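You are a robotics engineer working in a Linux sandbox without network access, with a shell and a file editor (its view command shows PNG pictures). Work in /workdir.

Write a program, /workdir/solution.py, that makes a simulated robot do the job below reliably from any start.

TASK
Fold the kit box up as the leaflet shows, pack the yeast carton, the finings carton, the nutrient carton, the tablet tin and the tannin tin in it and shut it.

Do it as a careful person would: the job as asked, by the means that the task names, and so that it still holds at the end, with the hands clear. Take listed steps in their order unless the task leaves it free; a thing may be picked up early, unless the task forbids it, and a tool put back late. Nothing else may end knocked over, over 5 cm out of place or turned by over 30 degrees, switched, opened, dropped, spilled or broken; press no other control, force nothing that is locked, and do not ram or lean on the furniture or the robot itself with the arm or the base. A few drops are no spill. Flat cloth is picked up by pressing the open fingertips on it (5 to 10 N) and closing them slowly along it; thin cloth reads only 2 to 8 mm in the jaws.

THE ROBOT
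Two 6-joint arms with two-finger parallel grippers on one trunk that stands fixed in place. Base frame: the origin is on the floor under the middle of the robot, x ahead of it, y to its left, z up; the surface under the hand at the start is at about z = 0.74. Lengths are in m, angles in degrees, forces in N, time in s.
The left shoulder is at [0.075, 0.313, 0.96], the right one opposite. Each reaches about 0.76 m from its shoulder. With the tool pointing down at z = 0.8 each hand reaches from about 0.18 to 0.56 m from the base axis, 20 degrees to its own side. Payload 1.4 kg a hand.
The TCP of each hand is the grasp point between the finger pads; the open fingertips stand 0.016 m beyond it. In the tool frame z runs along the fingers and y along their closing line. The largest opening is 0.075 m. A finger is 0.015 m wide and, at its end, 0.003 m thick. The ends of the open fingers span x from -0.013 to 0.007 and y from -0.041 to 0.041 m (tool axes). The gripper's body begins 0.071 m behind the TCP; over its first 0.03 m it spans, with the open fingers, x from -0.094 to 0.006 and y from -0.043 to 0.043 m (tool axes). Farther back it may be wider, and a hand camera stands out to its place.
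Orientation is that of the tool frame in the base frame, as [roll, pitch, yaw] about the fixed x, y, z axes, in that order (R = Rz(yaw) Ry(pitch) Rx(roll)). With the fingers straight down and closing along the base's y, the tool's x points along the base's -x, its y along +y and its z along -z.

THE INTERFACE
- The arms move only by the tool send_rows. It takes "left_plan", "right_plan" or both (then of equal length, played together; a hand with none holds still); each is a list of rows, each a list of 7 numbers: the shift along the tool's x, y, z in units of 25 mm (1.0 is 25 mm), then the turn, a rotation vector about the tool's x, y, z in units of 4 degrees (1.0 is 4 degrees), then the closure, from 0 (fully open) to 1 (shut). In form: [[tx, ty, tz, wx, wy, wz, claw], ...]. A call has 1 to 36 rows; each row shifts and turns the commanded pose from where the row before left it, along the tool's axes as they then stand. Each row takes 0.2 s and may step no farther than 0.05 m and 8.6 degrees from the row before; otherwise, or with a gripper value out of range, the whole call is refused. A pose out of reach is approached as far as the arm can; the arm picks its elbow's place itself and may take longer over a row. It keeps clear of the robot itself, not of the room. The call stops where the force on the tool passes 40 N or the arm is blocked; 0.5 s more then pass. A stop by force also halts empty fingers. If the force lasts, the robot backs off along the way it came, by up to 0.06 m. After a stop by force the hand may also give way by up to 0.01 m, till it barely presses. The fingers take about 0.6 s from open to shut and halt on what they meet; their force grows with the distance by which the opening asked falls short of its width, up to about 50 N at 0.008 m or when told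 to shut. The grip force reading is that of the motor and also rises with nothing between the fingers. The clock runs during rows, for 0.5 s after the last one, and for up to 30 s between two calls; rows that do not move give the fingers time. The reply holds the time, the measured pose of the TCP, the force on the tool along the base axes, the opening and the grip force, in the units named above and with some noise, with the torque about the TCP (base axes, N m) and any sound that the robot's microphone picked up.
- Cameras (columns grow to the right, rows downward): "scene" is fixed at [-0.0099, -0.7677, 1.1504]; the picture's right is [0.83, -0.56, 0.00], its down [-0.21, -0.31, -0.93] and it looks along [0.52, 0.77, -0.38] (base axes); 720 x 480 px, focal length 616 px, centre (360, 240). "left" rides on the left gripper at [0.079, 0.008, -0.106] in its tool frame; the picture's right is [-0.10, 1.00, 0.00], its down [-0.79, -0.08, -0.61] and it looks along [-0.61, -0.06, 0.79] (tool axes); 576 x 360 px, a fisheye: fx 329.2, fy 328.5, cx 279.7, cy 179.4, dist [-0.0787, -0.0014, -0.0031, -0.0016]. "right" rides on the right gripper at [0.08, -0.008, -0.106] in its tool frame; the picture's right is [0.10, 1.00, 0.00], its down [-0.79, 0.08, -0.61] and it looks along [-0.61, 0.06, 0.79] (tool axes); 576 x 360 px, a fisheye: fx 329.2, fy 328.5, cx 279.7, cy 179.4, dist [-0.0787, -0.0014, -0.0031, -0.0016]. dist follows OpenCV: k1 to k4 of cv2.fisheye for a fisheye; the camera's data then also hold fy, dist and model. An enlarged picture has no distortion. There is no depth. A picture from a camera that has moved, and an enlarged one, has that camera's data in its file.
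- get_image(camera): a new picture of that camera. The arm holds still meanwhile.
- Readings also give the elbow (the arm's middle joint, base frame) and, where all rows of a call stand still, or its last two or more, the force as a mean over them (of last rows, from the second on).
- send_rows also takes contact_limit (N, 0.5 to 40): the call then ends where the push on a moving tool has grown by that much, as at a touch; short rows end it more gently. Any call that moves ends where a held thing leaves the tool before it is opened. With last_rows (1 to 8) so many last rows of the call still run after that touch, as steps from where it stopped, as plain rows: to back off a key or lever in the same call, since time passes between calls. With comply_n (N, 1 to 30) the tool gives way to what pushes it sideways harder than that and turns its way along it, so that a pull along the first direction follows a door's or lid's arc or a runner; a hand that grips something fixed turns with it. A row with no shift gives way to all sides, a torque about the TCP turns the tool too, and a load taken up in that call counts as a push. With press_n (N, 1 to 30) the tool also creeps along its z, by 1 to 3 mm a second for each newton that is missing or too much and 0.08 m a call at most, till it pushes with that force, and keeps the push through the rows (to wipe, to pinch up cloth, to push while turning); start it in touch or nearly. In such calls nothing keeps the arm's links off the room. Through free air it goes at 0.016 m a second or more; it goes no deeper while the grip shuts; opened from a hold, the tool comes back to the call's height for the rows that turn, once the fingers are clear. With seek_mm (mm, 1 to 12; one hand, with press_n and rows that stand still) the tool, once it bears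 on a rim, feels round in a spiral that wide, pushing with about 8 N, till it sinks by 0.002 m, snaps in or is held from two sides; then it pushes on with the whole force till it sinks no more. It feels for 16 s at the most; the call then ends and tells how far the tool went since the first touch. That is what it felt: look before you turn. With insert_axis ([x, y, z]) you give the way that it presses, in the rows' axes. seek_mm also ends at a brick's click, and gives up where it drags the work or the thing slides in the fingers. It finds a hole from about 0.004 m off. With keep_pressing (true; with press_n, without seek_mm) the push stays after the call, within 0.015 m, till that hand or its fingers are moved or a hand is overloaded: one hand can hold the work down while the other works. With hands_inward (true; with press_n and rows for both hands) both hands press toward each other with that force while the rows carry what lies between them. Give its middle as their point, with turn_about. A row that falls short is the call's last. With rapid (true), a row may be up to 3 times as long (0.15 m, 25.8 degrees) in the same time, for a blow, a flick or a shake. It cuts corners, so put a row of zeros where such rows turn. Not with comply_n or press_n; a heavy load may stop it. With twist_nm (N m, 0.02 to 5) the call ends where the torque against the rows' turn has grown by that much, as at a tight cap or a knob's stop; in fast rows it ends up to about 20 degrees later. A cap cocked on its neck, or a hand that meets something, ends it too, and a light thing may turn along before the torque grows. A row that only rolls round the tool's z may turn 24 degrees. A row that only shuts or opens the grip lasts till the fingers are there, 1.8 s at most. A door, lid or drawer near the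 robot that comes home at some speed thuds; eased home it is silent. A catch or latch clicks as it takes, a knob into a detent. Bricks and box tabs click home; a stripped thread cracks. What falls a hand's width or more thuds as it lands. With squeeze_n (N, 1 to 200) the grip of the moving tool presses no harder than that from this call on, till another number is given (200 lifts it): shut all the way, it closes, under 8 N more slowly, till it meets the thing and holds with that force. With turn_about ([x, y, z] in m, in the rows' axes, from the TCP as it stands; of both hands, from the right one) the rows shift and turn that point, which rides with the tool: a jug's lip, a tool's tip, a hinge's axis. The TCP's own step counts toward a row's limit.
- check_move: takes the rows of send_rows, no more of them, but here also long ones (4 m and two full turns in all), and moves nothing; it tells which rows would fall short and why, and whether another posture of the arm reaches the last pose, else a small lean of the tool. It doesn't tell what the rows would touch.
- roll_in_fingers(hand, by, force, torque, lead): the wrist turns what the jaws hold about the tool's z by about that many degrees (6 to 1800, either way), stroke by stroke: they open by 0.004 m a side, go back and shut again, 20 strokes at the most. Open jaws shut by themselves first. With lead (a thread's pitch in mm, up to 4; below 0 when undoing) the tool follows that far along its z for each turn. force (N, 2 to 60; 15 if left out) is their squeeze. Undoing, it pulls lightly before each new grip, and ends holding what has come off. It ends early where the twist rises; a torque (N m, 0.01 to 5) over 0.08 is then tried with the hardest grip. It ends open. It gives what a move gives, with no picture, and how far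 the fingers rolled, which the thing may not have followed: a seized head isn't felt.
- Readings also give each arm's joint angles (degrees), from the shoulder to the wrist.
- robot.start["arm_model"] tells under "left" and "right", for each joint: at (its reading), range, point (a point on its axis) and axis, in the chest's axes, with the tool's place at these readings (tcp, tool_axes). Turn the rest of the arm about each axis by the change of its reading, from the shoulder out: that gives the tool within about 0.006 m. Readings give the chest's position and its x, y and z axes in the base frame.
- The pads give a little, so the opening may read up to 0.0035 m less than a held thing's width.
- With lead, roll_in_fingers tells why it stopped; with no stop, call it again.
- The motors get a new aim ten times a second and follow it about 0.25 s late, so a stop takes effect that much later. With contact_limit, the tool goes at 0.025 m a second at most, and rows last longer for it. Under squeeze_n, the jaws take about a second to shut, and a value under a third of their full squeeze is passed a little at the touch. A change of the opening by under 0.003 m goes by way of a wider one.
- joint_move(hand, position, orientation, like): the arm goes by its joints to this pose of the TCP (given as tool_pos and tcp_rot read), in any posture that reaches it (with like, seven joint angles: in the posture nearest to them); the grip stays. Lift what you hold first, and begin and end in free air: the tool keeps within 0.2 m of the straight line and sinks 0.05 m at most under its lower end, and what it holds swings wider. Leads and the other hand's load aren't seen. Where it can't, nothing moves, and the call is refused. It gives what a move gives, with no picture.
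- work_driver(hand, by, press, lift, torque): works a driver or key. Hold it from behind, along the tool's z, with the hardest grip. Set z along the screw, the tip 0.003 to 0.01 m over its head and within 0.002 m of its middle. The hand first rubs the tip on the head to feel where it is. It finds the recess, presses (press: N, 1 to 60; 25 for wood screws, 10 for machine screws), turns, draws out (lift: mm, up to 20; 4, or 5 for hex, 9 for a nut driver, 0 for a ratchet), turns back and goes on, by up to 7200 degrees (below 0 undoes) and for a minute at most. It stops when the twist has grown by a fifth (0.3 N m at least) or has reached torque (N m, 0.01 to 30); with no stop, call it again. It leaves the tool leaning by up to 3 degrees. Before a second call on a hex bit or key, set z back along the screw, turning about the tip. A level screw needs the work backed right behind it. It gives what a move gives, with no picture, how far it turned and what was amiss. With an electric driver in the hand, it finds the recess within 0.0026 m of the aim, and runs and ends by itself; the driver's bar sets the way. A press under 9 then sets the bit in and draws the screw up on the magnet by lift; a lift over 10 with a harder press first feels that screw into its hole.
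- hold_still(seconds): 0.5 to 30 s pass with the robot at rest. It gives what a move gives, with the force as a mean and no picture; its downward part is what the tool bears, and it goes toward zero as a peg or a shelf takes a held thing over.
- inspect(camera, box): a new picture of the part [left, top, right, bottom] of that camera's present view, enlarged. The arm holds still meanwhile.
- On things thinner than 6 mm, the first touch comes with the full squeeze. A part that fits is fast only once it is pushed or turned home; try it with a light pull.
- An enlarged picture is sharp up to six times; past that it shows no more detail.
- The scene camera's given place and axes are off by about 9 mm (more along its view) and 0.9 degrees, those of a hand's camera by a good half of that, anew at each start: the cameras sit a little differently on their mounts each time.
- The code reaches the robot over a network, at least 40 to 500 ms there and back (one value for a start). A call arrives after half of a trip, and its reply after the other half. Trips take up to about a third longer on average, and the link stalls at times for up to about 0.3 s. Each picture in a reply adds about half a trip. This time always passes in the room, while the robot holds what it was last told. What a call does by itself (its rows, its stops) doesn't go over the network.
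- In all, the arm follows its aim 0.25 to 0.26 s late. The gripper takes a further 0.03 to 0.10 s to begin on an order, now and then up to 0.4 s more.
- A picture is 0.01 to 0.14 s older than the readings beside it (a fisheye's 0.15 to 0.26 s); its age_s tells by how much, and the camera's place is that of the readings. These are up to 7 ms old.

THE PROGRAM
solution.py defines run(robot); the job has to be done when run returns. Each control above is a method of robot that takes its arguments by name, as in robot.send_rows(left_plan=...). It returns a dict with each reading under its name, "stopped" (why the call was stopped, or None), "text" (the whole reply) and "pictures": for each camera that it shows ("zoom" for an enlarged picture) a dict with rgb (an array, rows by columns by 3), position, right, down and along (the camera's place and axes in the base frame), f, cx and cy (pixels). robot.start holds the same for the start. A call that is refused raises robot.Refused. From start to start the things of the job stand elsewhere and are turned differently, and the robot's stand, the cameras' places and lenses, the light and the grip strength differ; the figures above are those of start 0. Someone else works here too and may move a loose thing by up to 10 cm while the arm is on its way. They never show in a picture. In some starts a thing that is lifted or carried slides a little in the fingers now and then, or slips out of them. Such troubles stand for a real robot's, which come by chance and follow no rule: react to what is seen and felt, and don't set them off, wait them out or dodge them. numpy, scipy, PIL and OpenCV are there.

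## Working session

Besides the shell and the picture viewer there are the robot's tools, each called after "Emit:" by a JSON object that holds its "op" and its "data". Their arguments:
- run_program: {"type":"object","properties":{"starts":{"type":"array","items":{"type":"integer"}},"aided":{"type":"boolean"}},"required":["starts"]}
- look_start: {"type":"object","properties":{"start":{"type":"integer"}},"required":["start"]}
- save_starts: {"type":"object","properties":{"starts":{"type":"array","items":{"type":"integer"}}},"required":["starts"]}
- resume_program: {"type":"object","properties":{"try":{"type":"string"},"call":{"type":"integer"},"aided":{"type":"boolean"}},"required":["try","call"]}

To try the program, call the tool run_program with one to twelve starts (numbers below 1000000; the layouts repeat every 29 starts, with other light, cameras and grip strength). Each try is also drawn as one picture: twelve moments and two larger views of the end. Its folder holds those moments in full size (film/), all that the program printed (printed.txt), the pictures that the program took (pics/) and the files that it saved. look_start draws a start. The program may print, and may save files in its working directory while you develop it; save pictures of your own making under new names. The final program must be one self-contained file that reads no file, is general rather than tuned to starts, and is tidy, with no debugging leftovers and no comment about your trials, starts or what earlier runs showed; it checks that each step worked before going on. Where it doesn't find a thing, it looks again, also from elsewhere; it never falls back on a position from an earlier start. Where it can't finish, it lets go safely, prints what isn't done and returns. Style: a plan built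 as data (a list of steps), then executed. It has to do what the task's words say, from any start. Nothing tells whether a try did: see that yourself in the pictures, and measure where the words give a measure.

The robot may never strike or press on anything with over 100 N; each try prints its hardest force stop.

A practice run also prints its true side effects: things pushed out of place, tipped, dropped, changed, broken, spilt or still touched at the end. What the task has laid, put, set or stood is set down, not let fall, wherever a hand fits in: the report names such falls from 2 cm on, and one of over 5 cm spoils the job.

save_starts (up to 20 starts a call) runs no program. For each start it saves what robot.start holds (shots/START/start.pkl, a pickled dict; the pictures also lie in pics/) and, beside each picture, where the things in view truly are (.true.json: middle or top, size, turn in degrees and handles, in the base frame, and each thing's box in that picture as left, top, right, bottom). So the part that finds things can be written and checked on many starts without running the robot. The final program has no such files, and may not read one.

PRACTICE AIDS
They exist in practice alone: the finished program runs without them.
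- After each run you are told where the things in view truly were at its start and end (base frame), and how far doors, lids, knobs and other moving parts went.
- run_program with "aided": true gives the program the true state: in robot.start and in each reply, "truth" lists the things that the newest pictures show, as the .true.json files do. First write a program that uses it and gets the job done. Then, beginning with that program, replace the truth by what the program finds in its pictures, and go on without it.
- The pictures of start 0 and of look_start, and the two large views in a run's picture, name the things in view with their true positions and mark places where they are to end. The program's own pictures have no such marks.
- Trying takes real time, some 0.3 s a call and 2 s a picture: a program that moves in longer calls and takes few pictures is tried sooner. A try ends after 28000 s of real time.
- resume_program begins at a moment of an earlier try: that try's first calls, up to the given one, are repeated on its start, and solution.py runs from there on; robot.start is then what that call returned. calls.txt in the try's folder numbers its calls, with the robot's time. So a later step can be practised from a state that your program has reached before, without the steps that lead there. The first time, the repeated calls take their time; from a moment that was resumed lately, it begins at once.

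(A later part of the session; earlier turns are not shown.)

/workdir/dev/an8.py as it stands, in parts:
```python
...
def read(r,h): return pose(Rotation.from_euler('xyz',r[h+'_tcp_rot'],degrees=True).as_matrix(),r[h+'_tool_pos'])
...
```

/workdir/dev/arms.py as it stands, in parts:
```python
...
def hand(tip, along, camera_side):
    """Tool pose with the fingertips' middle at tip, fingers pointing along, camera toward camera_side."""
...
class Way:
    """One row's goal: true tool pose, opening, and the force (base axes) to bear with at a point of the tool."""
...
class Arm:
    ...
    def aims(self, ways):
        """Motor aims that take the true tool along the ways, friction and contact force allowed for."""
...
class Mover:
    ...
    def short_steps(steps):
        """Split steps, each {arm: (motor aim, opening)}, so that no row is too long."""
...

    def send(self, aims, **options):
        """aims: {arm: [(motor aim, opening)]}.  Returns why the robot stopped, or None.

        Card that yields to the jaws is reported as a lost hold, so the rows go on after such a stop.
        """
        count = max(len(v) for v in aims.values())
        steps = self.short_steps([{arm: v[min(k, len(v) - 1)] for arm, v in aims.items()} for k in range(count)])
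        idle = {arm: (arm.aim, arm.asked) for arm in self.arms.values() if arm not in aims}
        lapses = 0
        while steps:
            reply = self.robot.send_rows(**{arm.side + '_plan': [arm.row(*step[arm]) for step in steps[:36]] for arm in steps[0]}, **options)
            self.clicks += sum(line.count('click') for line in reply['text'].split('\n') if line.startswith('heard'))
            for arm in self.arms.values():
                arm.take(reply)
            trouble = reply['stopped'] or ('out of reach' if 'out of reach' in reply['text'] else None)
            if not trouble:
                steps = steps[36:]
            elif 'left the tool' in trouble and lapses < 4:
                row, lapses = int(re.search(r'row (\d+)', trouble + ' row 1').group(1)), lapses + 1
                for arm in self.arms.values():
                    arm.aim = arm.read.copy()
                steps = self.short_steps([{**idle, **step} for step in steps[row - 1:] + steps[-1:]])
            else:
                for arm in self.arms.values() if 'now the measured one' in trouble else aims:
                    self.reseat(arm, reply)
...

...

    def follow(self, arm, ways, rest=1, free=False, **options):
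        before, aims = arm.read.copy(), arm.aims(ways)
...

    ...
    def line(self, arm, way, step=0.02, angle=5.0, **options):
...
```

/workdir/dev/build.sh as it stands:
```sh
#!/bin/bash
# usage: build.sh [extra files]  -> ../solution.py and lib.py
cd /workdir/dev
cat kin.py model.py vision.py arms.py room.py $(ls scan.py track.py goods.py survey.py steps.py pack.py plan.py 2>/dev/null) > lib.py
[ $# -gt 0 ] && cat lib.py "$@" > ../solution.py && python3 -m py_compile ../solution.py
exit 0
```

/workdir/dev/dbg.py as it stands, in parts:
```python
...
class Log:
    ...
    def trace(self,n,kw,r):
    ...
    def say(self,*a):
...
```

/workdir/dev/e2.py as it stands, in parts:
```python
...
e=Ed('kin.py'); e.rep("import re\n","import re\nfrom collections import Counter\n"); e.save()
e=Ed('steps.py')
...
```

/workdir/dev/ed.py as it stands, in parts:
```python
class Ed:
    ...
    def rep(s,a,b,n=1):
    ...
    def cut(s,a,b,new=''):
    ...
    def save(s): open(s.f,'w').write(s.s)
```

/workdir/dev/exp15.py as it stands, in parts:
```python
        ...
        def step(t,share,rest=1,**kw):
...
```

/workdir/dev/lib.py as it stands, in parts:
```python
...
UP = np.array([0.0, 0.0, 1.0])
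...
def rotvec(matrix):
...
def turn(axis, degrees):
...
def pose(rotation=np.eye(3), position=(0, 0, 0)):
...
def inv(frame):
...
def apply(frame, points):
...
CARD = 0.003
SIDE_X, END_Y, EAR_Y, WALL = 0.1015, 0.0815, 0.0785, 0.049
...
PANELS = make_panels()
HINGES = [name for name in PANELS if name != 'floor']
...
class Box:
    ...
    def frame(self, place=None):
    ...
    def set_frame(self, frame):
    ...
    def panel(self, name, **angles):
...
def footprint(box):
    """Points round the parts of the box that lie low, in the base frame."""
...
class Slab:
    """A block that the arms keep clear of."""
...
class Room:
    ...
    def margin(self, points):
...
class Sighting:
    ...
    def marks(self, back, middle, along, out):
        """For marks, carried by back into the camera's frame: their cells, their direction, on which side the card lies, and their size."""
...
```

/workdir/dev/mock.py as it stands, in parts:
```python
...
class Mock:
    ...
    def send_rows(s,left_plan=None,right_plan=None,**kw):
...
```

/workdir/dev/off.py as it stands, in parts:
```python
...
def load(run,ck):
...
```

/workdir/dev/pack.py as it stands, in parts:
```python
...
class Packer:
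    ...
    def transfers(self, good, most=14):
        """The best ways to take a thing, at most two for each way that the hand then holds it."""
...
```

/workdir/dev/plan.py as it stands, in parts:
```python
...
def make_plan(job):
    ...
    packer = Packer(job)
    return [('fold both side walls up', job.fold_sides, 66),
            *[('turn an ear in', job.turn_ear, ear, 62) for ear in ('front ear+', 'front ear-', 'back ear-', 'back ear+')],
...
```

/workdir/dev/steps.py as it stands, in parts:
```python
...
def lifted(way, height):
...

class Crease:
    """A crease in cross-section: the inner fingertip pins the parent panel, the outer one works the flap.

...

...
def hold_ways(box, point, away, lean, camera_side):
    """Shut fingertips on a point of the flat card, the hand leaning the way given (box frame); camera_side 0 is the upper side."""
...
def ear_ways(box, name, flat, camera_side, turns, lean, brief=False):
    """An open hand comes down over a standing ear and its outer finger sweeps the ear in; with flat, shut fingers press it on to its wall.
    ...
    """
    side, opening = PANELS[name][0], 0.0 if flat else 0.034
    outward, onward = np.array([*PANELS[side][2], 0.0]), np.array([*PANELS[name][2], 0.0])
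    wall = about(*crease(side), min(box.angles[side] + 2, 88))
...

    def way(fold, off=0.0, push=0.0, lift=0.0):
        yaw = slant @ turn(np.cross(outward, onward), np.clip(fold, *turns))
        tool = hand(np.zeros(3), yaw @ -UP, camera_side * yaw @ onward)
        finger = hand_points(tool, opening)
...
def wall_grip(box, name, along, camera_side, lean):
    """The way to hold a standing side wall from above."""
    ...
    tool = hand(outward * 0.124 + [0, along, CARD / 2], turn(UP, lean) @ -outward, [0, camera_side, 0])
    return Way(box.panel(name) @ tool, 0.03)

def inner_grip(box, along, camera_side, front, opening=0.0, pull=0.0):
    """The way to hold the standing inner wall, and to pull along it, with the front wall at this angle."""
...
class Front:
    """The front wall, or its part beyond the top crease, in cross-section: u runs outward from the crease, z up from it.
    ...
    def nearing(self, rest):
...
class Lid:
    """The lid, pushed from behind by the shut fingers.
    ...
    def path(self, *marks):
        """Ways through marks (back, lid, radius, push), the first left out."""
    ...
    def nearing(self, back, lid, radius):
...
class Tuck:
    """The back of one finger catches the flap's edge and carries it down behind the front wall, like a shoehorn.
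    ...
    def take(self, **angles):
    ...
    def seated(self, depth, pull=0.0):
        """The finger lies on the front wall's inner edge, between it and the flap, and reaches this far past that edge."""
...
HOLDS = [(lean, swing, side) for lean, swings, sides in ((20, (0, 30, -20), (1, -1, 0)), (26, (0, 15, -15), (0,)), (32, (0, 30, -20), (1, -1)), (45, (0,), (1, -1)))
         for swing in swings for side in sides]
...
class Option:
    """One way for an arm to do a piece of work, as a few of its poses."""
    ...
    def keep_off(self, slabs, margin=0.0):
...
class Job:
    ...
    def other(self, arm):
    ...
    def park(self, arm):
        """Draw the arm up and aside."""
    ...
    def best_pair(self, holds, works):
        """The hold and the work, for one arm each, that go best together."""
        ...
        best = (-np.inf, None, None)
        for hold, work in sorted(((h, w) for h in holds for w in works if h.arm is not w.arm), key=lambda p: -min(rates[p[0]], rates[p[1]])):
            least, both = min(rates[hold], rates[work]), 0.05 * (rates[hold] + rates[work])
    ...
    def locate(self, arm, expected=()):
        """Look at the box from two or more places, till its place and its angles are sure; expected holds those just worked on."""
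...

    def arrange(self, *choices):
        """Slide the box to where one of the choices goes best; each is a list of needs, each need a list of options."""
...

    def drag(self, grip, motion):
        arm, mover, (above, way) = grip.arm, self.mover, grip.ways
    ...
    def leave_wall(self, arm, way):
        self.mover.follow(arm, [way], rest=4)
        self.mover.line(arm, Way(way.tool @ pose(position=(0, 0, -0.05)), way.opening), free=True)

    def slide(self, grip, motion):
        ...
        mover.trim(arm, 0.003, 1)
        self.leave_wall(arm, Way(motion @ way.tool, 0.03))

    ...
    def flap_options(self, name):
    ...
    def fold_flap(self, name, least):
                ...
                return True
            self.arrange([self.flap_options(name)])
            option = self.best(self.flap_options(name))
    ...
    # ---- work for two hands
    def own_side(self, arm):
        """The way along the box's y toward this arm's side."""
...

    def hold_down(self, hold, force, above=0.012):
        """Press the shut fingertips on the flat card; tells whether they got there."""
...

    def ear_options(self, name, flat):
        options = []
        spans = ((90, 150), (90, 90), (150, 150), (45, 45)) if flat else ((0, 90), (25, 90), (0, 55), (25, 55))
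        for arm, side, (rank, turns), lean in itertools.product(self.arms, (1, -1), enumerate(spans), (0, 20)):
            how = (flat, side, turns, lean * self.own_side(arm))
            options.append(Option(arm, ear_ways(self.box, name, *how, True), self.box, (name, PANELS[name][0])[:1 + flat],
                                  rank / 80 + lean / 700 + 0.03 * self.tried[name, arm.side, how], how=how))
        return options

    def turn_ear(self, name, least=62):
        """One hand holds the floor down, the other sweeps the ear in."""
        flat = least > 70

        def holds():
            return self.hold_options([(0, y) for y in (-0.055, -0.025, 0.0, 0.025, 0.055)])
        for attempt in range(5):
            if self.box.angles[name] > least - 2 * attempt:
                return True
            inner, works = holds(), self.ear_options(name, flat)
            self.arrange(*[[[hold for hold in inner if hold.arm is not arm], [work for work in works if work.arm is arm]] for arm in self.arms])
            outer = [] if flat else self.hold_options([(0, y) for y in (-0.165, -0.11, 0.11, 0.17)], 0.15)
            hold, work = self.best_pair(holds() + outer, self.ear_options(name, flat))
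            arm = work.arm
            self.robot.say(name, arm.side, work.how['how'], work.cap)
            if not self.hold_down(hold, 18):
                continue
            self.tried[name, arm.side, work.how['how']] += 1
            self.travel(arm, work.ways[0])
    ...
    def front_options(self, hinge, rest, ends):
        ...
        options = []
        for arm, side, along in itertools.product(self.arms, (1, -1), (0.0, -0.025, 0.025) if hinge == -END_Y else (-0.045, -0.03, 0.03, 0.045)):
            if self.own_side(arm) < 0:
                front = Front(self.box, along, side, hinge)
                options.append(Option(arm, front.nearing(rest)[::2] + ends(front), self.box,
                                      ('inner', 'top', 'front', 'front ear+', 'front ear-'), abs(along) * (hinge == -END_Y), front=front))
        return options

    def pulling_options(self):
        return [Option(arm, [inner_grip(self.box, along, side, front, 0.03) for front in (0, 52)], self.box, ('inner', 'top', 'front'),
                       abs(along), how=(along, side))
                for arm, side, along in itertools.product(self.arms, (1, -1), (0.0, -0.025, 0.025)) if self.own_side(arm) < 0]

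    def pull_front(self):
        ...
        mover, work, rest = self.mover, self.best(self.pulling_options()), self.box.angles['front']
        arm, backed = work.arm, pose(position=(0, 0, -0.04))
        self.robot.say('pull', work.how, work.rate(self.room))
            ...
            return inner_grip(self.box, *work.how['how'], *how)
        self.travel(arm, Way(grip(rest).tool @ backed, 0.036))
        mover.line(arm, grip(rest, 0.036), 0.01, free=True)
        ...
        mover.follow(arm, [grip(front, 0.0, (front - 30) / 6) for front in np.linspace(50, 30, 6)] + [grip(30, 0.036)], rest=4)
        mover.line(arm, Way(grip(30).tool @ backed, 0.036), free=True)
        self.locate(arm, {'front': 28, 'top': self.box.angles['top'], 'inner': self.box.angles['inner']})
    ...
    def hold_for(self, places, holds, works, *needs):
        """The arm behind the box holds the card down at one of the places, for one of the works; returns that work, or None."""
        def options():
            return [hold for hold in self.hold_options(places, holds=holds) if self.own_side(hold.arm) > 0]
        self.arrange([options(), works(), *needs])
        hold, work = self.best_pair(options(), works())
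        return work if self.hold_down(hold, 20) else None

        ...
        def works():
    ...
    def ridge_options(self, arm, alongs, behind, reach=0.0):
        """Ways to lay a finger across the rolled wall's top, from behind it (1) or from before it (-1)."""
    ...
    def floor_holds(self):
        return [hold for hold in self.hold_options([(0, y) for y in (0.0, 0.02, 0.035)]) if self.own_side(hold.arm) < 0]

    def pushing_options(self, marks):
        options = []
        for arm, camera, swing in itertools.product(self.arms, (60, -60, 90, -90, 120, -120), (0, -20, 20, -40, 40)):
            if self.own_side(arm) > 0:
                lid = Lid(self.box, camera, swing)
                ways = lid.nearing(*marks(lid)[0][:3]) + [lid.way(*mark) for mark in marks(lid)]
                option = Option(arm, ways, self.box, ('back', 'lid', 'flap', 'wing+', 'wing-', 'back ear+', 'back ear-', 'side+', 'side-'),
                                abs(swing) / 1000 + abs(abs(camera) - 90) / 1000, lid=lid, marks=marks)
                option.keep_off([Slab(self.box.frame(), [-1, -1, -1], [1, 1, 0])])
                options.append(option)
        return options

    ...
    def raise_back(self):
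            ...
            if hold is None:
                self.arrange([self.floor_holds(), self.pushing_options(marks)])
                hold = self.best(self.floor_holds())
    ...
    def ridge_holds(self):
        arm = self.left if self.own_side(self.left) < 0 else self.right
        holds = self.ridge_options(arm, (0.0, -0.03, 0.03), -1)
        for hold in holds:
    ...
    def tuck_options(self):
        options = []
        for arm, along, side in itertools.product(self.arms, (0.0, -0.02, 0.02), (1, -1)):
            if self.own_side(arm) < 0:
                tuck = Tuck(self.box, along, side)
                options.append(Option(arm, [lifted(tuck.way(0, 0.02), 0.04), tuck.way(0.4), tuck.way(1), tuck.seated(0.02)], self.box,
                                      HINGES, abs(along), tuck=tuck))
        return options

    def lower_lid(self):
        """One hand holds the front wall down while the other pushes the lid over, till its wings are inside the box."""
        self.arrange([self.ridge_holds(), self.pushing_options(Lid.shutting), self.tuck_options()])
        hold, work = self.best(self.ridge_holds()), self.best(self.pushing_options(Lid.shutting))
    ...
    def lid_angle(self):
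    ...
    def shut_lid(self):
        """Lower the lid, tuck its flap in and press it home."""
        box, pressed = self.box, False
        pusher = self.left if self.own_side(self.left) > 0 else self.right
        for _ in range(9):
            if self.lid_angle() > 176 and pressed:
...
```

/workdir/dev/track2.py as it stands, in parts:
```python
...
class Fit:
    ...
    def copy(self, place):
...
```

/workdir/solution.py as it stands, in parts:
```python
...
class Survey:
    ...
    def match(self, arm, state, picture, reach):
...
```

```bash
cd /workdir/dev; cat > e13.py <<'E'
import pickle,glob,re,numpy as np
np.set_printoptions(precision=0,suppress=True,linewidth=200)
N=[]
for d in sorted(glob.glob('../runs/07[34]*')):
    if '074_start5' in d: continue
    it=pickle.load(open(d+'/log.pkl','rb'))
    for k,(n,kw,r,note) in enumerate(it[1:],1):
        if n!='send_rows' or 'arms' not in note: continue
        st=r.get('stopped') or ''
        for s in ('left','right'):
            if s+'_plan' not in kw: continue
            q=np.array(r[s+'_joint angles'])[[0,1,3,4,5,6]]; e=np.degrees(note['arms'][s]['aim'])-q
            if 'blocked' in st and f'({s}' in st:
                if '074' in d or 'start7' in d: print(d[-11:],k,s[0],e,'q',q)
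            elif not st and 'out of reach' not in r['text']: N.append(e)
N=np.array(N); print(np.percentile(N,[0,.1,1,99,99.9,100],axis=0))
E
python3 e13.py
```

```text
/073_start7 250 r [-0.  4.  3. 18. -3.  2.] q [  7.  45. 128. -53.  87. -90.]
/073_start7 252 r [ 0.  2.  3. 14. -2.  1.] q [  7.  43. 130. -47.  87. -91.]
/073_start7 253 r [-1.  6.  3. 13. -2.  2.] q [  7.  44. 131. -51.  87. -91.]
/073_start7 280 r [ 0.  5.  2. 18.  0.  1.] q [  4.  32. 128. -13.  84. -97.]
/073_start7 281 r [ 0.  6.  4. 14. -1.  3.] q [  5.  36. 114.   8.  86. -97.]
/073_start7 292 r [ 0.  3.  3. 16. -1.  2.] q [  7.  29. 136. -19.  85. -95.]
/073_start7 293 r [ 0.  6.  3. 16. -1.  1.] q [  7.  31. 128.  -7.  86. -96.]
/073_start7 319 r [ 0.  4.  3. 14.  7. -3.] q [ -9.  31. 129. -12.  82.  76.]
/073_start7 333 r [ 0.  4.  3. 14.  7. -3.] q [-15.  31. 131. -17.  78.  71.]
/073_start7 529 l [ 1. -3. -4. -5. -2.  2.] q [42. 50. 89. -0. 61. 59.]
/073_start7 618 l [ 1. -3. -3. -4. -0. -0.] q [  56.   42.  107.  -15.   75. -104.]
/073_start7 619 l [ 0. -2. -1. -9. -3. -0.] q [  56.   42.  108.  -21.   75. -104.]
074_start11 163 r [-0.  3.  2. 12. -1.  1.] q [  8.  44. 133. -46.  82. -93.]
074_start11 164 r [-0.  2.  2. 11.  1.  1.] q [  8.  43. 134. -44.  83. -94.]
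074_start11 234 l [-1.  6.  3. 13.  0.  2.] q [ 60.  46. 105.  -5.  93. -77.]
074_start14 438 l [ 1. -4. -0. -9. -5.  3.] q [34. 53. 91. -3. 61. 59.]
074_start14 535 l [ 1. -3. -1. -6. -4.  0.] q [  55.   47.  100.  -11.   64. -114.]
074_start14 540 l [ 1. -4. -3.  0.  0. -3.] q [  57.   50.  100.  -15.   62. -112.]
074_start14 541 l [-0. -3. -2. -1.  1. -2.] q [  56.   50.   99.  -13.   62. -113.]
074_start14 570 l [ 1. -4. -3. -3. -2. -1.] q [  61.   50.   99.  -15.   70. -107.]
074_start14 603 l [ 1. -3. -3. -3. -1. -2.] q [  64.   51.   96.  -16.   74. -102.]
074_start17 254 r [-0.  4.  3. 15. -3.  2.] q [  6.  43. 133. -46.  89. -96.]
074_start17 342 l [-1.  5.  3. 12.  1.  2.] q [ 52.  48. 101.  -3.  84. -93.]
074_start17 371 l [-1.  6.  3. 13. -3.  2.] q [ 60.  42. 113.  -9.  98. -76.]
/074_start4 179 r [ 0.  3.  2. 16. -1. -2.] q [ 22.  44. 133. -52. 108. 105.]
/074_start4 180 r [ 0.  2.  3. 13. -2. -2.] q [ 22.  43. 133. -48. 107. 105.]
/074_start4 181 r [ 1.  5.  3. 11. -0. -3.] q [ 22.  43. 134. -50. 107. 105.]
/074_start4 256 l [-1.  5.  3. 13. -1.  2.] q [ 58.  43. 113. -14.  95. -78.]
/074_start4 345 l [-1.  5.  3. 13.  1.  2.] q [ 56.  43. 112. -14.  89. -86.]
/074_start8 100 r [ 1.  3.  2. 13. -1. -2.] q [ 22.  39. 152. -57. 110. 108.]
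/074_start8 101 r [ 1.  4.  3. 14. -3. -3.] q [ 22.  39. 153. -58. 110. 108.]
[[ -5.  -7. -27. -23. -20. -13.]
 [ -2.  -5. -21. -22. -11.  -7.]
 [ -1.  -4.  -5. -12.  -6.  -4.]
 [  2.   8.   4.  11.   8.   3.]
 [  3.  11.   5.  14.  13.   4.]
 [  5.  13.   9.  16.  18.   6.]]
```

```bash
cd /workdir/dev; cat ed.py; cp steps.py steps_v12.py; cp arms.py arms_v12.py; cat pack.py
```

```text
class Ed:
    def __init__(s,f): s.f='/workdir/dev/'+f; s.s=open(s.f).read()
    def rep(s,a,b,n=1):
        assert s.s.count(a)==n or (n==0 and a in s.s),(a,s.s.count(a)); s.s=s.s.replace(a,b); return s
    def cut(s,a,b,new=''):
        i=s.s.index(a); j=s.s.index(b,i) if b else len(s.s); s.s=s.s[:i]+new+s.s[j:]; return s
    def save(s): open(s.f,'w').write(s.s)


# ---------------------------------------------------------------- packing
def grip_way(frame, opening, lean, cant, camera_side):
    """Open fingers round a thing that stands on this frame, closing along the frame's y."""
    slant = turn([0, 1, 0], lean) @ turn([1, 0, 0], cant)
    tool = hand(slant @ [0.003 * camera_side, 0, -0.008], slant @ -UP, slant @ [camera_side, 0, 0])
    return Way(frame @ pose(position=(0.004 - hand_points(tool, opening)[:, 2].min()) * UP) @ tool, opening)


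class Transfer:
    """A way to take a thing, which stays where it is when the box is moved, and the ways to set it down in the box."""

    def __init__(self, taking, ease, settings, box):
        self.taking, self.ease, self.settings, self.slabs = taking, ease, settings, panel_slabs(box)

    def rate(self, room, motions=np.eye(4)[None]):
        points, back = room.postures(self.taking.arm, self.taking.ways)[1], np.linalg.inv(motions)
        points = np.einsum('mij,wpj->mwpi', back[:, :3, :3], points) + back[:, None, None, :3, 3]
        clear = np.min([(slab.distance(points) - GIRTH).min((1, 2)) for slab in self.slabs], 0)
        setting = np.max([setting.rate(room, motions) for setting in self.settings], 0)
        return np.minimum(self.ease, np.minimum(10 * (clear - 0.012), setting) - self.taking.cost)


class Later:
    """Stands for work that may wait for another move of the box."""

    @staticmethod
    def rate(_, motions):
        return np.full(len(motions), 0.04)


class Packer:
    """Moves the goods from wherever they lie to their places in the box."""
    OVER = 0.085      # how high a thing is carried

    def __init__(self, job):
        self.job, self.box, self.room, self.mover = job, job.box, job.room, job.mover
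        self.tray = job.room.things['tray']
        self.goods, self.packed = {}, set()

    def look(self, arm, target, distance):
        """Look down on a spot and note the goods that lie there."""
        picture, camera = self.job.view(arm, target, (distance, distance + 0.04),
                                        lambda cameras: -12 * np.linalg.norm((cameras[:, :3, 3] - target)[:, :2], axis=1))
        found = {name: find_good(name, picture, camera, arm.card, self.box.table + CARD) for name in GOODS}
        found = {name: good for name, good in found.items() if good and good.misfit < 0.004}
        self.goods.update(found)
        return found

    def nearer_arm(self, point):
        return self.job.left if point[1] > -0.05 else self.job.right

    def find(self, name):
        """Look where the thing was last seen, then on the tray, in the box and all over the table."""
        spots = [self.goods[name].frame[:3, 3]] if name in self.goods else []
        spots += [self.tray.frame[:3, 3], self.box.frame()[:3, 3]]
        spots += sorted((np.array([x, y, self.box.table]) for x in (0.3, 0.5) for y in (-0.35, -0.1, 0.15, 0.38)),
                        key=lambda spot: np.linalg.norm(spot - spots[0]))
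        self.goods.pop(name, None)
        for spot in spots:
            arm = self.nearer_arm(spot)
            self.job.park(self.job.other(arm))
            if name in self.look(arm, spot, 0.27):
                return self.goods[name]
        return None

    def is_packed(self, good):
        return (np.abs(apply(inv(self.box.frame()) @ good.frame, good.corners())[:, :2]) < (0.09, 0.066)).all()

    def setting_options(self, name, arm, width, lean, camera_side):
        ways = [grip_way(self.box.frame() @ pose(turn(UP, yaw), [*GOODS[name][2], CARD]), width + 0.012, lean, 0, camera_side) for yaw in (0, 180)]
        return [Option(arm, [lifted(way, self.OVER), way], self.box) for way in ways]

    def taking_options(self, good):
        others = [other.slab() for name, other in self.goods.items() if name != good.name and name not in self.packed]
        options = []
        for yaw in range(0, 180, 30 if good.round else 90):
            width = good.size[0 if yaw == 90 else 1]
            for arm, lean, cant, side in itertools.product(self.job.arms, (0, 15, -15, 30, -30), (0, 12, -12), (1, -1)) if width < 0.058 else ():
                way = grip_way(good.frame @ pose(turn(UP, yaw)), min(width + 0.022, FULL_OPENING), lean, cant, side)
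                cost = abs(lean) / 1000 + abs(cant) / 250 + 4 * (width - good.size[:2].min()) + 0.015 * self.job.tried[good.name, arm.side, lean, side]
                option = Option(arm, [lifted(way, 0.06), way], self.box, PANELS, cost, width=width, lean=lean, side=side)
                option.keep_off(others)
                options.append(option)
        return options

    def transfers(self, good, most=14):
        """The best ways to take a thing, at most two for each way that the hand then holds it."""
        self.room.things.pop('tray')
        rated = sorted(((option.rate(self.room)[0], option) for option in self.taking_options(good)), key=lambda pair: -pair[0])
        self.room.things['tray'] = self.tray
        transfers, counts = [], Counter()
        for ease, taking in rated:
            hold = taking.arm, taking.how['width'], taking.how['lean'], taking.how['side']
            counts[hold] += 1
            if counts[hold] <= 2 and len(transfers) < most:
                transfers.append(Transfer(taking, ease, self.setting_options(good.name, *hold), self.box))
        return transfers

    def carry(self, good):
        """Take a thing, if it still lies where it was seen, and set it down in the box."""
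        job, mover = self.job, self.mover
        transfer = job.best(self.transfers(good, 40))
        taking, setting = transfer.taking, job.best(transfer.settings)
        arm, width, way = taking.arm, taking.how['width'], taking.ways[1]
        job.robot.say(good.name, arm.side, transfer.rate(self.room), taking.how, good.misfit * 1000)
        job.tried[good.name, arm.side, taking.how['lean'], taking.how['side']] += 1
        job.park(job.other(arm))
        job.travel(arm, Way(lifted(way, 0.06).tool, FULL_OPENING))
        again = find_good(good.name, job.robot.get_image(camera=arm.side)['pictures'][arm.side], arm.camera(), arm.card, self.box.table + CARD)
        if again is None or again.misfit > 0.004:
            return
        self.goods[good.name], shift = again, (again.frame - good.frame)[:3, 3]
        job.robot.say('  shift', shift * 1000, again.misfit * 1000)
        if np.linalg.norm(shift) > 0.025 or not good.round and abs(again.frame[:3, 0] @ good.frame[:3, 1]) > 0.3:
            return
        way = Way(pose(position=shift) @ way.tool, way.opening)
        mover.line(arm, lifted(way, 0.028), 0.012, free=True)
        mover.trim(arm, 0.002)
        mover.line(arm, way, 0.008)
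        job.squeeze(arm, Way(way.tool, 0.0), 25)
        if abs(arm.opening - width) > 0.007:
            mover.follow(arm, [way], rest=4)
            mover.line(arm, lifted(way, 0.06), free=True)
            return
        mover.line(arm, Way(lifted(way, self.OVER).tool, 0.0), 0.012)
        above, way = (Way(way.tool, 0.0) for way in setting.ways)
        job.travel(arm, above, 0.035)
        if arm.opening < width - 0.007:
            return
        mover.line(arm, lifted(way, 0.03), 0.012)
        mover.trim(arm, 0.002)
        mover.follow(arm, between(mover.here(arm), way, 0.006) + [Way(way.tool, 0.0, -2.5 * UP)], rest=2)
        rests = Way(arm.tool(), 0.0)
        mover.follow(arm, [rests] + [Way(rests.tool, setting.ways[1].opening)], rest=5)
        mover.line(arm, setting.ways[0], 0.012, free=True)
        self.goods[good.name] = Good(good.name, self.box.frame() @ pose(position=[*GOODS[good.name][2], CARD]), good.size, 0.0)

    def pack(self, name):
        for attempt in range(8):
            good = self.find(name)
            if good is None or self.is_packed(good):
                self.packed.add(name)
                return good is not None
            self.packed.discard(name)
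            if attempt:
                self.job.locate(self.nearer_arm(self.box.frame()[:3, 3]))
            if self.job.best(self.transfers(good, 40)).rate(self.room)[0] < 0.03:
                self.job.arrange([self.transfers(good, 24)] + [self.transfers(other, 8) + [Later] for other in self.goods.values()
                                                               if other is not good and other.name not in self.packed])
            self.carry(good)
        return False

    def check(self):
        """Look into the box once more, and fetch what is not there."""
        spot = self.box.frame()[:3, 3]
        self.job.park(self.job.other(self.nearer_arm(spot)))
        seen = self.look(self.nearer_arm(spot), spot, 0.27)
        return all(name in seen and self.is_packed(seen[name]) or self.pack(name) for name in GOODS)
```

```bash
cd /workdir/dev; cat > moves.py <<'E'
import sys,re,glob,numpy as np
for p in sys.argv[1:]:
  for d in sorted(glob.glob(f'/workdir/runs/{p}*'),key=lambda d:int(d.split('start')[-1])):
    L=open(d+'/trace.txt').read().split('\n'); st={}; cur=None; out=[]
    for l in L:
        m=re.match(r'# arrange \[(.*?)\] \[(.*?)\] \[(.*?)\] (\S+)',l)
        if m:
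            w=[float(x) for x in m.group(3).split()[:2]]+[float(m.group(4))]
            cur=dict(w=w,st=dict(st),kind='',r=m.group(1),stop='') if np.abs(w).max()>1 and 'box' in st else None
        if l and l[0]!='#':
            for k,v in re.findall(r' ([a-z+-]+)=([-\d,]+)',l): st[k]=v
            if cur:
                if ' drag' in l: cur['kind']='D'
                if ' slide' in l: cur['kind']='S'
                if 'STOP' in l and 'held' not in l: cur['stop']='!'
        if cur and (l.startswith('# err') or l.startswith('# GROSS')):
            b0,b1=[np.array([int(x) for x in s['box'].split(',')])[[0,1,3]] for s in (cur['st'],st)]; e=b1-b0-cur['w']; e[2]=(e[2]+180)%360-180
            ds=[int(st.get(k,0))-int(cur['st'].get(k,0)) for k in ('side+','side-')]
            out.append(f"{cur['kind']}{cur['stop']}{int(np.hypot(*cur['w'][:2]))}/{cur['w'][2]:.0f}:e{np.hypot(*e[:2]):.0f}/{e[2]:.0f}"+(f' s{min(ds)}' if min(ds)<-2 else '')); cur=None
    print(d.split('/')[-1][:3],d.split('start')[-1].ljust(2),' '.join(out))
E
python3 moves.py 073 074
```

```text
073 0  
073 1  
073 3  
073 6  
073 7  
073 9  
073 10 
073 13 
074 2  
074 4  D92/0:e25/0 S63/10:e6/0 S67/-30:e6/-1 S84/-20:e5/0 S100/-30:e1/-1 S116/-40:e3/0
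074 5  D20/0:e11/0 D20/0:e9/0 S20/10:e1/0
074 8  S92/0:e2/0 S50/-20:e4/0
074 11 D63/0:e17/0 S20/-10:e3/0 s-3 S50/0:e1/0 s-3 S67/-20:e3/0
074 14 D60/0:e23/-6 S126/40:e10/-2 S40/-30:e3/1 S36/0:e2/1 S155/-10:e10/1 S36/0:e3/0 S30/0:e5/0
074 15 
074 16 S40/10:e1/0 S30/20:e6/-1 S40/-20:e18/0 s-6 S!0/-10:e12/10 s-17
074 17 D40/0:e19/0 D20/0:e17/0 S40/0:e3/1 S121/10:e7/0 S63/-10:e4/0 S50/10:e5/0 S67/-40:e24/-1 s-5 S72/0:e2/-1 S60/-30:e3/0 S0/-20:e18/1 s-3
074 18 D40/0:e12/-2 S72/20:e5/0 S50/-40:e2/0 S116/-30:e8/-2
074 19 D20/0:e14/0 S84/-10:e8/0
074 20 S20/30:e14/0 S60/0:e12/2 s-5
```

```bash
cd /workdir/dev; cat > /tmp/p.py <<'E'
import sys; sys.path.insert(0,'/workdir/dev')
from ed import Ed
e=Ed('steps.py')
e.cut("    def arrange(self, *choices):","    def drag(self, grip, motion):",'''    def arrange(self, *needs):
        """Move the box, if need be more than once, to where all needs are best met; each need is a list of options."""
        first = inv(self.box.frame())

        def rate(motions):
            moved = motions @ self.box.frame() @ first
            return np.min([np.max([option.rate(self.room, moved) for option in need], 0) for need in needs], 0)
        for enough in (0.07, 0.02, -0.02):
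            if rate(np.eye(4)[None])[0] > enough and self.room.margin(footprint(self.box)).min() > enough / 9:
                return
            grips = [grip for grip in self.slide_options() + self.drag_options() if grip.rate(self.room)[0] + grip.cost > -0.05]
            if not grips:
                return
            motions, cost = self.motions()
            turned = motions[:, 0, 0] < 0.999
            holds = np.array([np.minimum(grip.rate(self.room, motions), grip.rate(self.room)) - 9 * turned * (grip.how['move'] == self.drag)
                              for grip in grips])
            chosen = np.argmax(np.minimum(rate(motions), np.where(holds.max(0) > -0.15, holds.max(0) + 0.12, -9)) - cost)
            self.robot.say('arrange', rate(np.eye(4)[None]), rate(motions[[chosen]]), (apply(motions[chosen], self.box.frame()[:3, 3]) - self.box.frame()[:3, 3]) * 1000, np.degrees(rotvec(motions[chosen][:3, :3])[2]))
            if np.allclose(motions[chosen], np.eye(4)):
                return
            grip, motion = grips[np.argmax(holds[:, chosen])], motions[chosen]
            self.park(self.other(grip.arm))
            grip.how['move'](grip, motion)
            self.box.set_frame(motion @ self.box.frame())
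            self.locate(grip.arm)

    def slide_options(self):
        """Ways to move the box by a side wall that stands free of the lid."""
        return [Option(arm, [backed(way, 0.04), way], self.box, (name,), abs(lean) / 1000, move=self.slide)
                for name in ('side+', 'side-') if self.box.angles[name] > 50 and self.lid_angle() < 80
                for arm, side, lean in itertools.product(self.arms, (1, -1), (0, -30, 30))
                for way in [wall_grip(self.box, name, 0.0, side, lean)]]

    def drag_options(self):
        """Ways to shift the empty box with the open fingertips pressed on its floor."""
        if self.box.angles['back'] > 25:
            return []
        flat = max(self.box.angles['side+'], self.box.angles['side-']) < 50
        ways = [Way(self.box.frame() @ hand([x, 0.055 if flat else 0.015, CARD], -UP, turn(UP, yaw) @ [1, 0, 0]), 0.07 if flat else 0.05)
                for x, yaw in itertools.product((0.0, -0.04, 0.04), range(0, 360, 90 if flat else 45))]
        return [Option(arm, [lifted(way, 0.04), way], self.box, (), 0.0 if flat else 0.12, move=self.drag) for arm in self.arms for way in ways]

''')
e.rep('''class Crease:
''','''def backed(way, distance):
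    return Way(way.tool @ pose(position=(0, 0, -distance)), way.opening)


class Crease:
''')
e.rep("    return Way(box.panel(name) @ tool, 0.03)","    return Way(box.panel(name) @ tool, 0.036)")
e.rep("self.mover.line(arm, Way(way.tool @ pose(position=(0, 0, -0.05)), way.opening), free=True)","self.mover.line(arm, backed(way, 0.05), free=True)")
e.rep("self.leave_wall(arm, Way(motion @ way.tool, 0.03))","self.leave_wall(arm, Way(motion @ way.tool, way.opening))")
e.rep("arm, backed = work.arm, pose(position=(0, 0, -0.04))","arm = work.arm")
e.rep("Way(grip(rest).tool @ backed, 0.036)","backed(grip(rest, 0.036), 0.04)")
e.rep("Way(grip(30).tool @ backed, 0.036)","backed(grip(30, 0.036), 0.04)")
e.rep("self.arrange([self.flap_options(name)])","self.arrange(self.flap_options(name))")
e.rep("self.arrange([options(), works(), *needs])","self.arrange(options(), works(), *needs)")
e.rep("self.arrange([self.floor_holds(), self.pushing_options(marks)])","self.arrange(self.floor_holds(), self.pushing_options(marks))")
e.rep("self.arrange([self.ridge_holds(), self.pushing_options(Lid.shutting), self.tuck_options()])","self.arrange(self.ridge_holds(), self.pushing_options(Lid.shutting), self.tuck_options())")
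# ears
e.rep('''    side, opening = PANELS[name][0], 0.0 if flat else 0.034
''','''    side, narrow = PANELS[name][0], 0.0 if flat else 0.034
''')
e.rep('''    def way(fold, off=0.0, push=0.0, lift=0.0):
        yaw = slant''','''    def way(fold, off=0.0, push=0.0, lift=0.0):
        opening = narrow + (0 if flat else 1.5 * off)
        yaw = slant''')
e.cut("    def ear_options(self, name, flat):","            arm = work.arm\n            self.robot.say(name, arm.side",'''    def ear_options(self, name, flat):
        """Ways for the arm at the ear's end of the box to turn it."""
        options, end = [], PANELS[name][2][1]
        spans = ((90, 150), (90, 90), (150, 150), (45, 45)) if flat else ((0, 90), (25, 90), (0, 55), (25, 55))
        for side, (rank, turns), lean in itertools.product((1, -1), enumerate(spans), (0, 20, 32)):
            how = (flat, side, turns, lean * end)
            options.append(Option(self.arm_at(end), ear_ways(self.box, name, *how, True), self.box, (name, PANELS[name][0])[:1 + flat],
                                  rank / 80 + lean / 700 + 0.03 * self.tried[name, how], how=how))
        return options

    def turn_ear(self, name, least=62):
        """One hand holds the floor down, the other sweeps the ear in."""
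        flat = least > 70

        def holds():
            return self.hold_options(-PANELS[name][2][1], [(0, y) for y in (-0.055, -0.025, 0.0, 0.025, 0.055)])
        for attempt in range(6):
            if self.box.angles[name] > least - 2 * attempt:
                return True
            self.arrange(holds(), self.ear_options(name, flat))
            hold, work = self.best_pair(holds(), self.ear_options(name, flat))
''')
e.rep("self.tried[name, arm.side, work.how['how']] += 1","self.tried[name, work.how['how']] += 1")
e.cut("    def own_side(self, arm):","    def hold_down(self",'''    def arm_at(self, end):
        """The arm on whose side the box's back (1) or front (-1) lies."""
        return self.left if end * np.cos(self.box.place[2]) > 0 else self.right

    def hold_options(self, end, points, holds=HOLDS):
        arm, options = self.arm_at(end), []
        for point, (lean, swing, side) in itertools.product(points, holds):
            away, kind = turn(UP, swing if arm is self.left else -swing) @ [0, end, 0], (arm.side, lean, swing, side)
            options.append(Option(arm, hold_ways(self.box, point, away, lean, side), self.box, (), lean / 5000 + 0.04 * self.tried[kind],
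                                  0.007, kind=kind))
        best = max(option.cap - option.cost for option in options)
        return [option for option in options if option.cap - option.cost > best - 0.1]

''')
e.rep('''        for arm, side, along in itertools.product(self.arms, (1, -1), (0.0, -0.025, 0.025) if hinge == -END_Y else (-0.045, -0.03, 0.03, 0.045)):
            if self.own_side(arm) < 0:
                front = Front(self.box, along, side, hinge)
                options.append(Option(arm, front.nearing(rest)[::2] + ends(front), self.box,
                                      ('inner', 'top', 'front', 'front ear+', 'front ear-'), abs(along) * (hinge == -END_Y), front=front))
''','''        for side, along in itertools.product((1, -1), (0.0, -0.025, 0.025) if hinge == -END_Y else (-0.045, -0.03, 0.03, 0.045)):
            front = Front(self.box, along, side, hinge)
            options.append(Option(self.arm_at(-1), front.nearing(rest)[::2] + ends(front), self.box,
                                  ('inner', 'top', 'front', 'front ear+', 'front ear-'), abs(along) * (hinge == -END_Y), front=front))
''')
e.rep('''        return [Option(arm, [inner_grip(self.box, along, side, front, 0.03) for front in (0, 52)], self.box, ('inner', 'top', 'front'),
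                       abs(along), how=(along, side))
                for arm, side, along in itertools.product(self.arms, (1, -1), (0.0, -0.025, 0.025)) if self.own_side(arm) < 0]
''','''        return [Option(self.arm_at(-1), [inner_grip(self.box, along, side, front, 0.03) for front in (0, 52)], self.box,
                       ('inner', 'top', 'front'), abs(along), how=(along, side))
                for side, along in itertools.product((1, -1), (0.0, -0.025, 0.025))]
''')
e.rep('''        def options():
            return [hold for hold in self.hold_options(places, holds=holds) if self.own_side(hold.arm) > 0]
        self.arrange(options(), works(), *needs)
        hold, work = self.best_pair(options(), works())
''','''        self.arrange(self.hold_options(1, places, holds), works(), *needs)
        hold, work = self.best_pair(self.hold_options(1, places, holds), works())
''')
e.rep("        return [hold for hold in self.hold_options([(0, y) for y in (0.0, 0.02, 0.035)]) if self.own_side(hold.arm) < 0]","        return self.hold_options(-1, [(0, y) for y in (0.0, 0.02, 0.035)])")
e.rep('''        for arm, camera, swing in itertools.product(self.arms, (60, -60, 90, -90, 120, -120), (0, -20, 20, -40, 40)):
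            if self.own_side(arm) > 0:
                lid = Lid(self.box, camera, swing)
                ways = lid.nearing(*marks(lid)[0][:3]) + [lid.way(*mark) for mark in marks(lid)]
                option = Option(arm, ways, self.box, ('back', 'lid', 'flap', 'wing+', 'wing-', 'back ear+', 'back ear-', 'side+', 'side-'),
                                abs(swing) / 1000 + abs(abs(camera) - 90) / 1000, lid=lid, marks=marks)
                option.keep_off([Slab(self.box.frame(), [-1, -1, -1], [1, 1, 0])])
                options.append(option)
''','''        for camera, swing in itertools.product((60, -60, 90, -90, 120, -120), (0, -20, 20, -40, 40)):
            lid = Lid(self.box, camera, swing)
            ways = lid.nearing(*marks(lid)[0][:3]) + [lid.way(*mark) for mark in marks(lid)]
            option = Option(self.arm_at(1), ways, self.box, ('back', 'lid', 'flap', 'wing+', 'wing-', 'back ear+', 'back ear-', 'side+', 'side-'),
                            abs(swing) / 1000 + abs(abs(camera) - 90) / 1000, lid=lid, marks=marks)
            option.keep_off([Slab(self.box.frame(), [-1, -1, -1], [1, 1, 0])])
            options.append(option)
''')
e.rep('''        arm = self.left if self.own_side(self.left) < 0 else self.right
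        holds = self.ridge_options(arm, (0.0''','''        holds = self.ridge_options(self.arm_at(-1), (0.0''')
e.rep('''        for arm, along, side in itertools.product(self.arms, (0.0, -0.02, 0.02), (1, -1)):
            if self.own_side(arm) < 0:
                tuck = Tuck(self.box, along, side)
                options.append(Option(arm, [lifted(tuck.way(0, 0.02), 0.04), tuck.way(0.4), tuck.way(1), tuck.seated(0.02)], self.box,
                                      HINGES, abs(along), tuck=tuck))
''','''        for along, side in itertools.product((0.0, -0.02, 0.02), (1, -1)):
            tuck = Tuck(self.box, along, side)
            options.append(Option(self.arm_at(-1), [lifted(tuck.way(0, 0.02), 0.04), tuck.way(0.4), tuck.way(1), tuck.seated(0.02)],
                                  self.box, HINGES, abs(along), tuck=tuck))
''')
e.rep('''        box, pressed = self.box, False
        pusher = self.left if self.own_side(self.left) > 0 else self.right
''','''        box, pressed, pusher = self.box, False, self.arm_at(1)
''')
e.rep('''        for hold, work in sorted(((h, w) for h in holds for w in works if h.arm is not w.arm), key=lambda p: -min(rates[p[0]], rates[p[1]])):''','''        for hold, work in sorted(itertools.product(holds, works), key=lambda pair: -min(rates[pair[0]], rates[pair[1]])):''')
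e.save()
assert 'own_side' not in e.s
e=Ed('pack.py')
e.rep('''                self.job.arrange([self.transfers(good, 24)] + [self.transfers(other, 8) + [Later] for other in self.goods.values()
                                                               if other is not good and other.name not in self.packed])''','''                self.job.arrange(self.transfers(good, 24), *[self.transfers(other, 8) + [Later] for other in self.goods.values()
                                                             if other is not good and other.name not in self.packed])''').save()
e=Ed('plan.py').rep("job.fold_sides, 66","job.fold_sides, 72").save()
e=Ed('arms.py')
e.cut("    def send(self, aims, **options):","    def follow(self, arm",'''    def play(self, steps, **options):
        reply = self.robot.send_rows(**{arm.side + '_plan': [arm.row(*step[arm]) for step in steps] for arm in steps[0]}, **options)
        self.clicks += sum(line.count('click') for line in reply['text'].split('\\n') if line.startswith('heard'))
        for arm in self.arms.values():
            arm.take(reply)
        return reply

    def send(self, aims, **options):
        """aims: {arm: [(motor aim, opening)]}.  Returns why the robot stopped, or None.

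        Card that yields to the jaws is reported as a lost hold, so the rows go on after such a stop.
        """
        count = max(len(v) for v in aims.values())
        steps = self.short_steps([{arm: v[min(k, len(v) - 1)] for arm, v in aims.items()} for k in range(count)])
        idle = {arm: (arm.aim, arm.asked) for arm in self.arms.values() if arm not in aims}
        lapses = 0
        while steps:
            reply = self.play(steps[:36], **options)
            trouble = reply['stopped'] or ('out of reach' if 'out of reach' in reply['text'] else None)
            if not trouble:
                steps = steps[36:]
            elif 'left the tool' in trouble and lapses < 4:
                row, lapses = int(re.search(r'row (\\d+)', trouble + ' row 1').group(1)), lapses + 1
                steps = steps[row - 1:] + steps[-1:]
                self.resume({**idle, **steps[0]})
            else:
                holding = {arm: aim for arm, aim in idle.items() if arm.side not in trouble and arm.bearing.any()}
                for arm in self.arms.values() if 'now the measured one' in trouble else aims:
                    if arm not in holding:
                        self.reseat(arm, reply)
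                if holding and 'now the measured one' in trouble:
                    self.resume(holding)
                return trouble
        return None

    def resume(self, step):
        """A stop has taken the arms' aims back to where they stand; give them these again, bit by bit."""
        for arm in step:
            arm.aim = arm.read.copy()
        for _ in range(8):
            part = self.short_steps([step])[0]
            if self.play([part] * 2)['stopped']:
                for arm in self.arms.values():
                    arm.aim = arm.read.copy()
            elif part is step:
                break

    def reseat(self, arm, reply):
        """After a move was cut short, make the arm's present pose its aim again."""
        side = arm.side
        if 'now the measured one' not in (reply['stopped'] or ''):
            try:
                arm.take(self.robot.joint_move(hand=side, position=reply[side + '_tool_pos'],
                                               orientation=reply[side + '_tcp_rot'], like=reply[side + '_joint angles']))
            except self.robot.Refused:
                return
        arm.aim, arm.goal = arm.read.copy(), arm.read.copy()
        arm.lean, arm.bearing = np.zeros((2, 6))

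''').save()
E
python3 /tmp/p.py; python3 - <<'E'
import pickle,glob
from collections import Counter
import re
c=Counter()
for d in glob.glob('/workdir/runs/07[34]*'):
    for it in pickle.load(open(d+'/log.pkl','rb')):
        s=it[2].get('stopped')
        if s: c[re.sub(r'\d+','N',s)]+=1
for k,v in c.most_common(): print(v,k)
E
```

```text
63 stopped in row N (right hand): the held thing left the tool; the commanded pose is now the measured one
30 stopped in row N (right hand): the arm was blocked (hand on something outside); the commanded pose is now the measured one
28 stopped in row N (left hand): the arm was blocked (hand on something outside); the commanded pose is now the measured one
11 stopped in row N (right hand): the force on the tool passed its limit at N N (the readings are from after the stop); the commanded pose is now the measured one
7 stopped in row N (left hand): the held thing left the tool; the commanded pose is now the measured one
5 stopped in row N (left hand): the force on the tool passed its limit at N N (the readings are from after the stop); the commanded pose is now the measured one
3 stopped in row N (left hand): the arm was blocked; the commanded pose is now the measured one
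3 stopped in row N (right hand): the arm was blocked; the commanded pose is now the measured one
```

```bash
cd /workdir/dev; cat > /tmp/p.py <<'E'
import sys; sys.path.insert(0,'/workdir/dev')
from ed import Ed
e=Ed('arms.py')
e.cut("        idle = {arm: (arm.aim, arm.asked) for arm in self.arms.values() if arm not in aims}","    def reseat(self",'''        idle = {arm: (arm.aim, arm.asked) for arm in self.arms.values() if arm not in aims}
        holding, lapses = {arm: idle.pop(arm) for arm in list(idle) if arm.bearing.any()}, 0
        while steps:
            reply = self.play(steps[:36], **options)
            trouble = reply['stopped'] or ('out of reach' if 'out of reach' in reply['text'] else None)
            if not trouble:
                steps = steps[36:]
            elif 'left the tool' in trouble and lapses < 4:
                row, lapses = int(re.search(r'row (\\d+)', trouble + ' row 1').group(1)), lapses + 1
                self.resume(holding)
                steps = self.short_steps([{**idle, **step} for step in steps[row - 1:] + steps[-1:]])
            else:
                holding = {arm: aim for arm, aim in holding.items() if arm.side not in trouble}
                for arm in self.arms.values() if reply['stopped'] else aims:
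                    if arm not in holding:
                        self.reseat(arm, reply)
                if reply['stopped']:
                    self.resume(holding)
                return trouble
        return None

    def resume(self, holding):
        """A stop takes both arms' aims back to where they stand; an arm that held the work down gets its own again, bit by bit."""
        stopped = True
        for _ in range(8):
            for arm in self.arms.values() if stopped else ():
                arm.aim = arm.read.copy()
            if all(arm.aim is aim for arm, (aim, _) in holding.items()):
                break
            stopped = self.play(self.short_steps([holding])[:1] * 2)['stopped']

''')
e.rep('''        if 'now the measured one' not in (reply['stopped'] or ''):
            try:''','''        if not reply['stopped']:
            try:''')
e.save()
E
python3 /tmp/p.py; ./build.sh; cat > e14.py <<'E'
from off import *
job=load('074_start14','s6'); box=job.box
print(sorted([round(o.rate(job.room)[0]+o.cost,2) for o in job.drag_options()])[-5:], sorted([round(o.rate(job.room)[0]+o.cost,2) for o in job.slide_options()])[-3:])
# grip feasibility over the table
for yaw in (180,0):
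  print('yaw',yaw)
  for x in (.30,.34,.38,.42,.46,.50):
    row=''
    for y in (-.4,-.35,-.3,-.25,-.2,-.15,-.1,-.05):
        box.place=np.array([x,y,np.radians(yaw)]); box.angles.update({'side+':72,'side-':72})
        row+=f" {max(o.rate(job.room)[0]+o.cost for o in job.slide_options()):5.2f}/{max(o.rate(job.room)[0]+o.cost for o in job.drag_options()):5.2f}"
    print(x,row)
E
python3 e14.py
```

```text
[np.float64(0.15), np.float64(0.15), np.float64(0.15), np.float64(0.15), np.float64(0.15)] [np.float64(-0.33), np.float64(-0.31), np.float64(-0.25)]
yaw 180
0.3   0.15/ 0.15  0.15/ 0.15  0.15/ 0.15  0.15/ 0.15  0.15/ 0.15  0.15/ 0.15  0.15/ 0.15  0.15/ 0.15
0.34   0.15/ 0.15  0.14/ 0.15  0.13/ 0.15  0.14/ 0.15  0.15/ 0.15  0.15/ 0.15  0.15/ 0.15  0.15/ 0.15
0.38   0.06/ 0.15  0.06/ 0.15  0.06/ 0.15  0.06/ 0.15  0.06/ 0.15  0.06/ 0.15  0.06/ 0.15  0.06/ 0.15
0.42   0.15/ 0.15  0.15/ 0.15  0.15/ 0.15  0.15/ 0.15  0.15/ 0.15  0.15/ 0.15  0.15/ 0.15  0.15/ 0.15
0.46   0.15/ 0.15  0.15/ 0.15  0.15/ 0.15  0.15/ 0.15  0.15/ 0.15  0.15/ 0.15  0.15/ 0.15  0.15/ 0.15
0.5   0.15/ 0.15  0.15/ 0.15  0.15/ 0.15  0.15/ 0.15  0.15/ 0.15  0.15/ 0.15  0.15/ 0.15  0.15/ 0.15
yaw 0
0.3   0.15/ 0.15  0.15/ 0.15  0.15/ 0.15  0.15/ 0.15  0.15/ 0.15  0.15/ 0.15  0.15/ 0.15  0.15/ 0.15
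0.34   0.15/ 0.15  0.14/ 0.15  0.13/ 0.15  0.14/ 0.15  0.15/ 0.15  0.15/ 0.15  0.15/ 0.15  0.15/ 0.15
0.38   0.06/ 0.15  0.06/ 0.15  0.06/ 0.15  0.06/ 0.15  0.06/ 0.15  0.06/ 0.15  0.06/ 0.15  0.06/ 0.15
0.42   0.15/ 0.15  0.15/ 0.15  0.15/ 0.15  0.15/ 0.15  0.15/ 0.15  0.15/ 0.15  0.15/ 0.15  0.15/ 0.15
0.46   0.15/ 0.15  0.15/ 0.15  0.15/ 0.15  0.15/ 0.15  0.15/ 0.15  0.15/ 0.15  0.15/ 0.15  0.15/ 0.15
0.5   0.15/ 0.15  0.15/ 0.15  0.15/ 0.15  0.15/ 0.15  0.15/ 0.15  0.15/ 0.15  0.15/ 0.15  0.15/ 0.15
```

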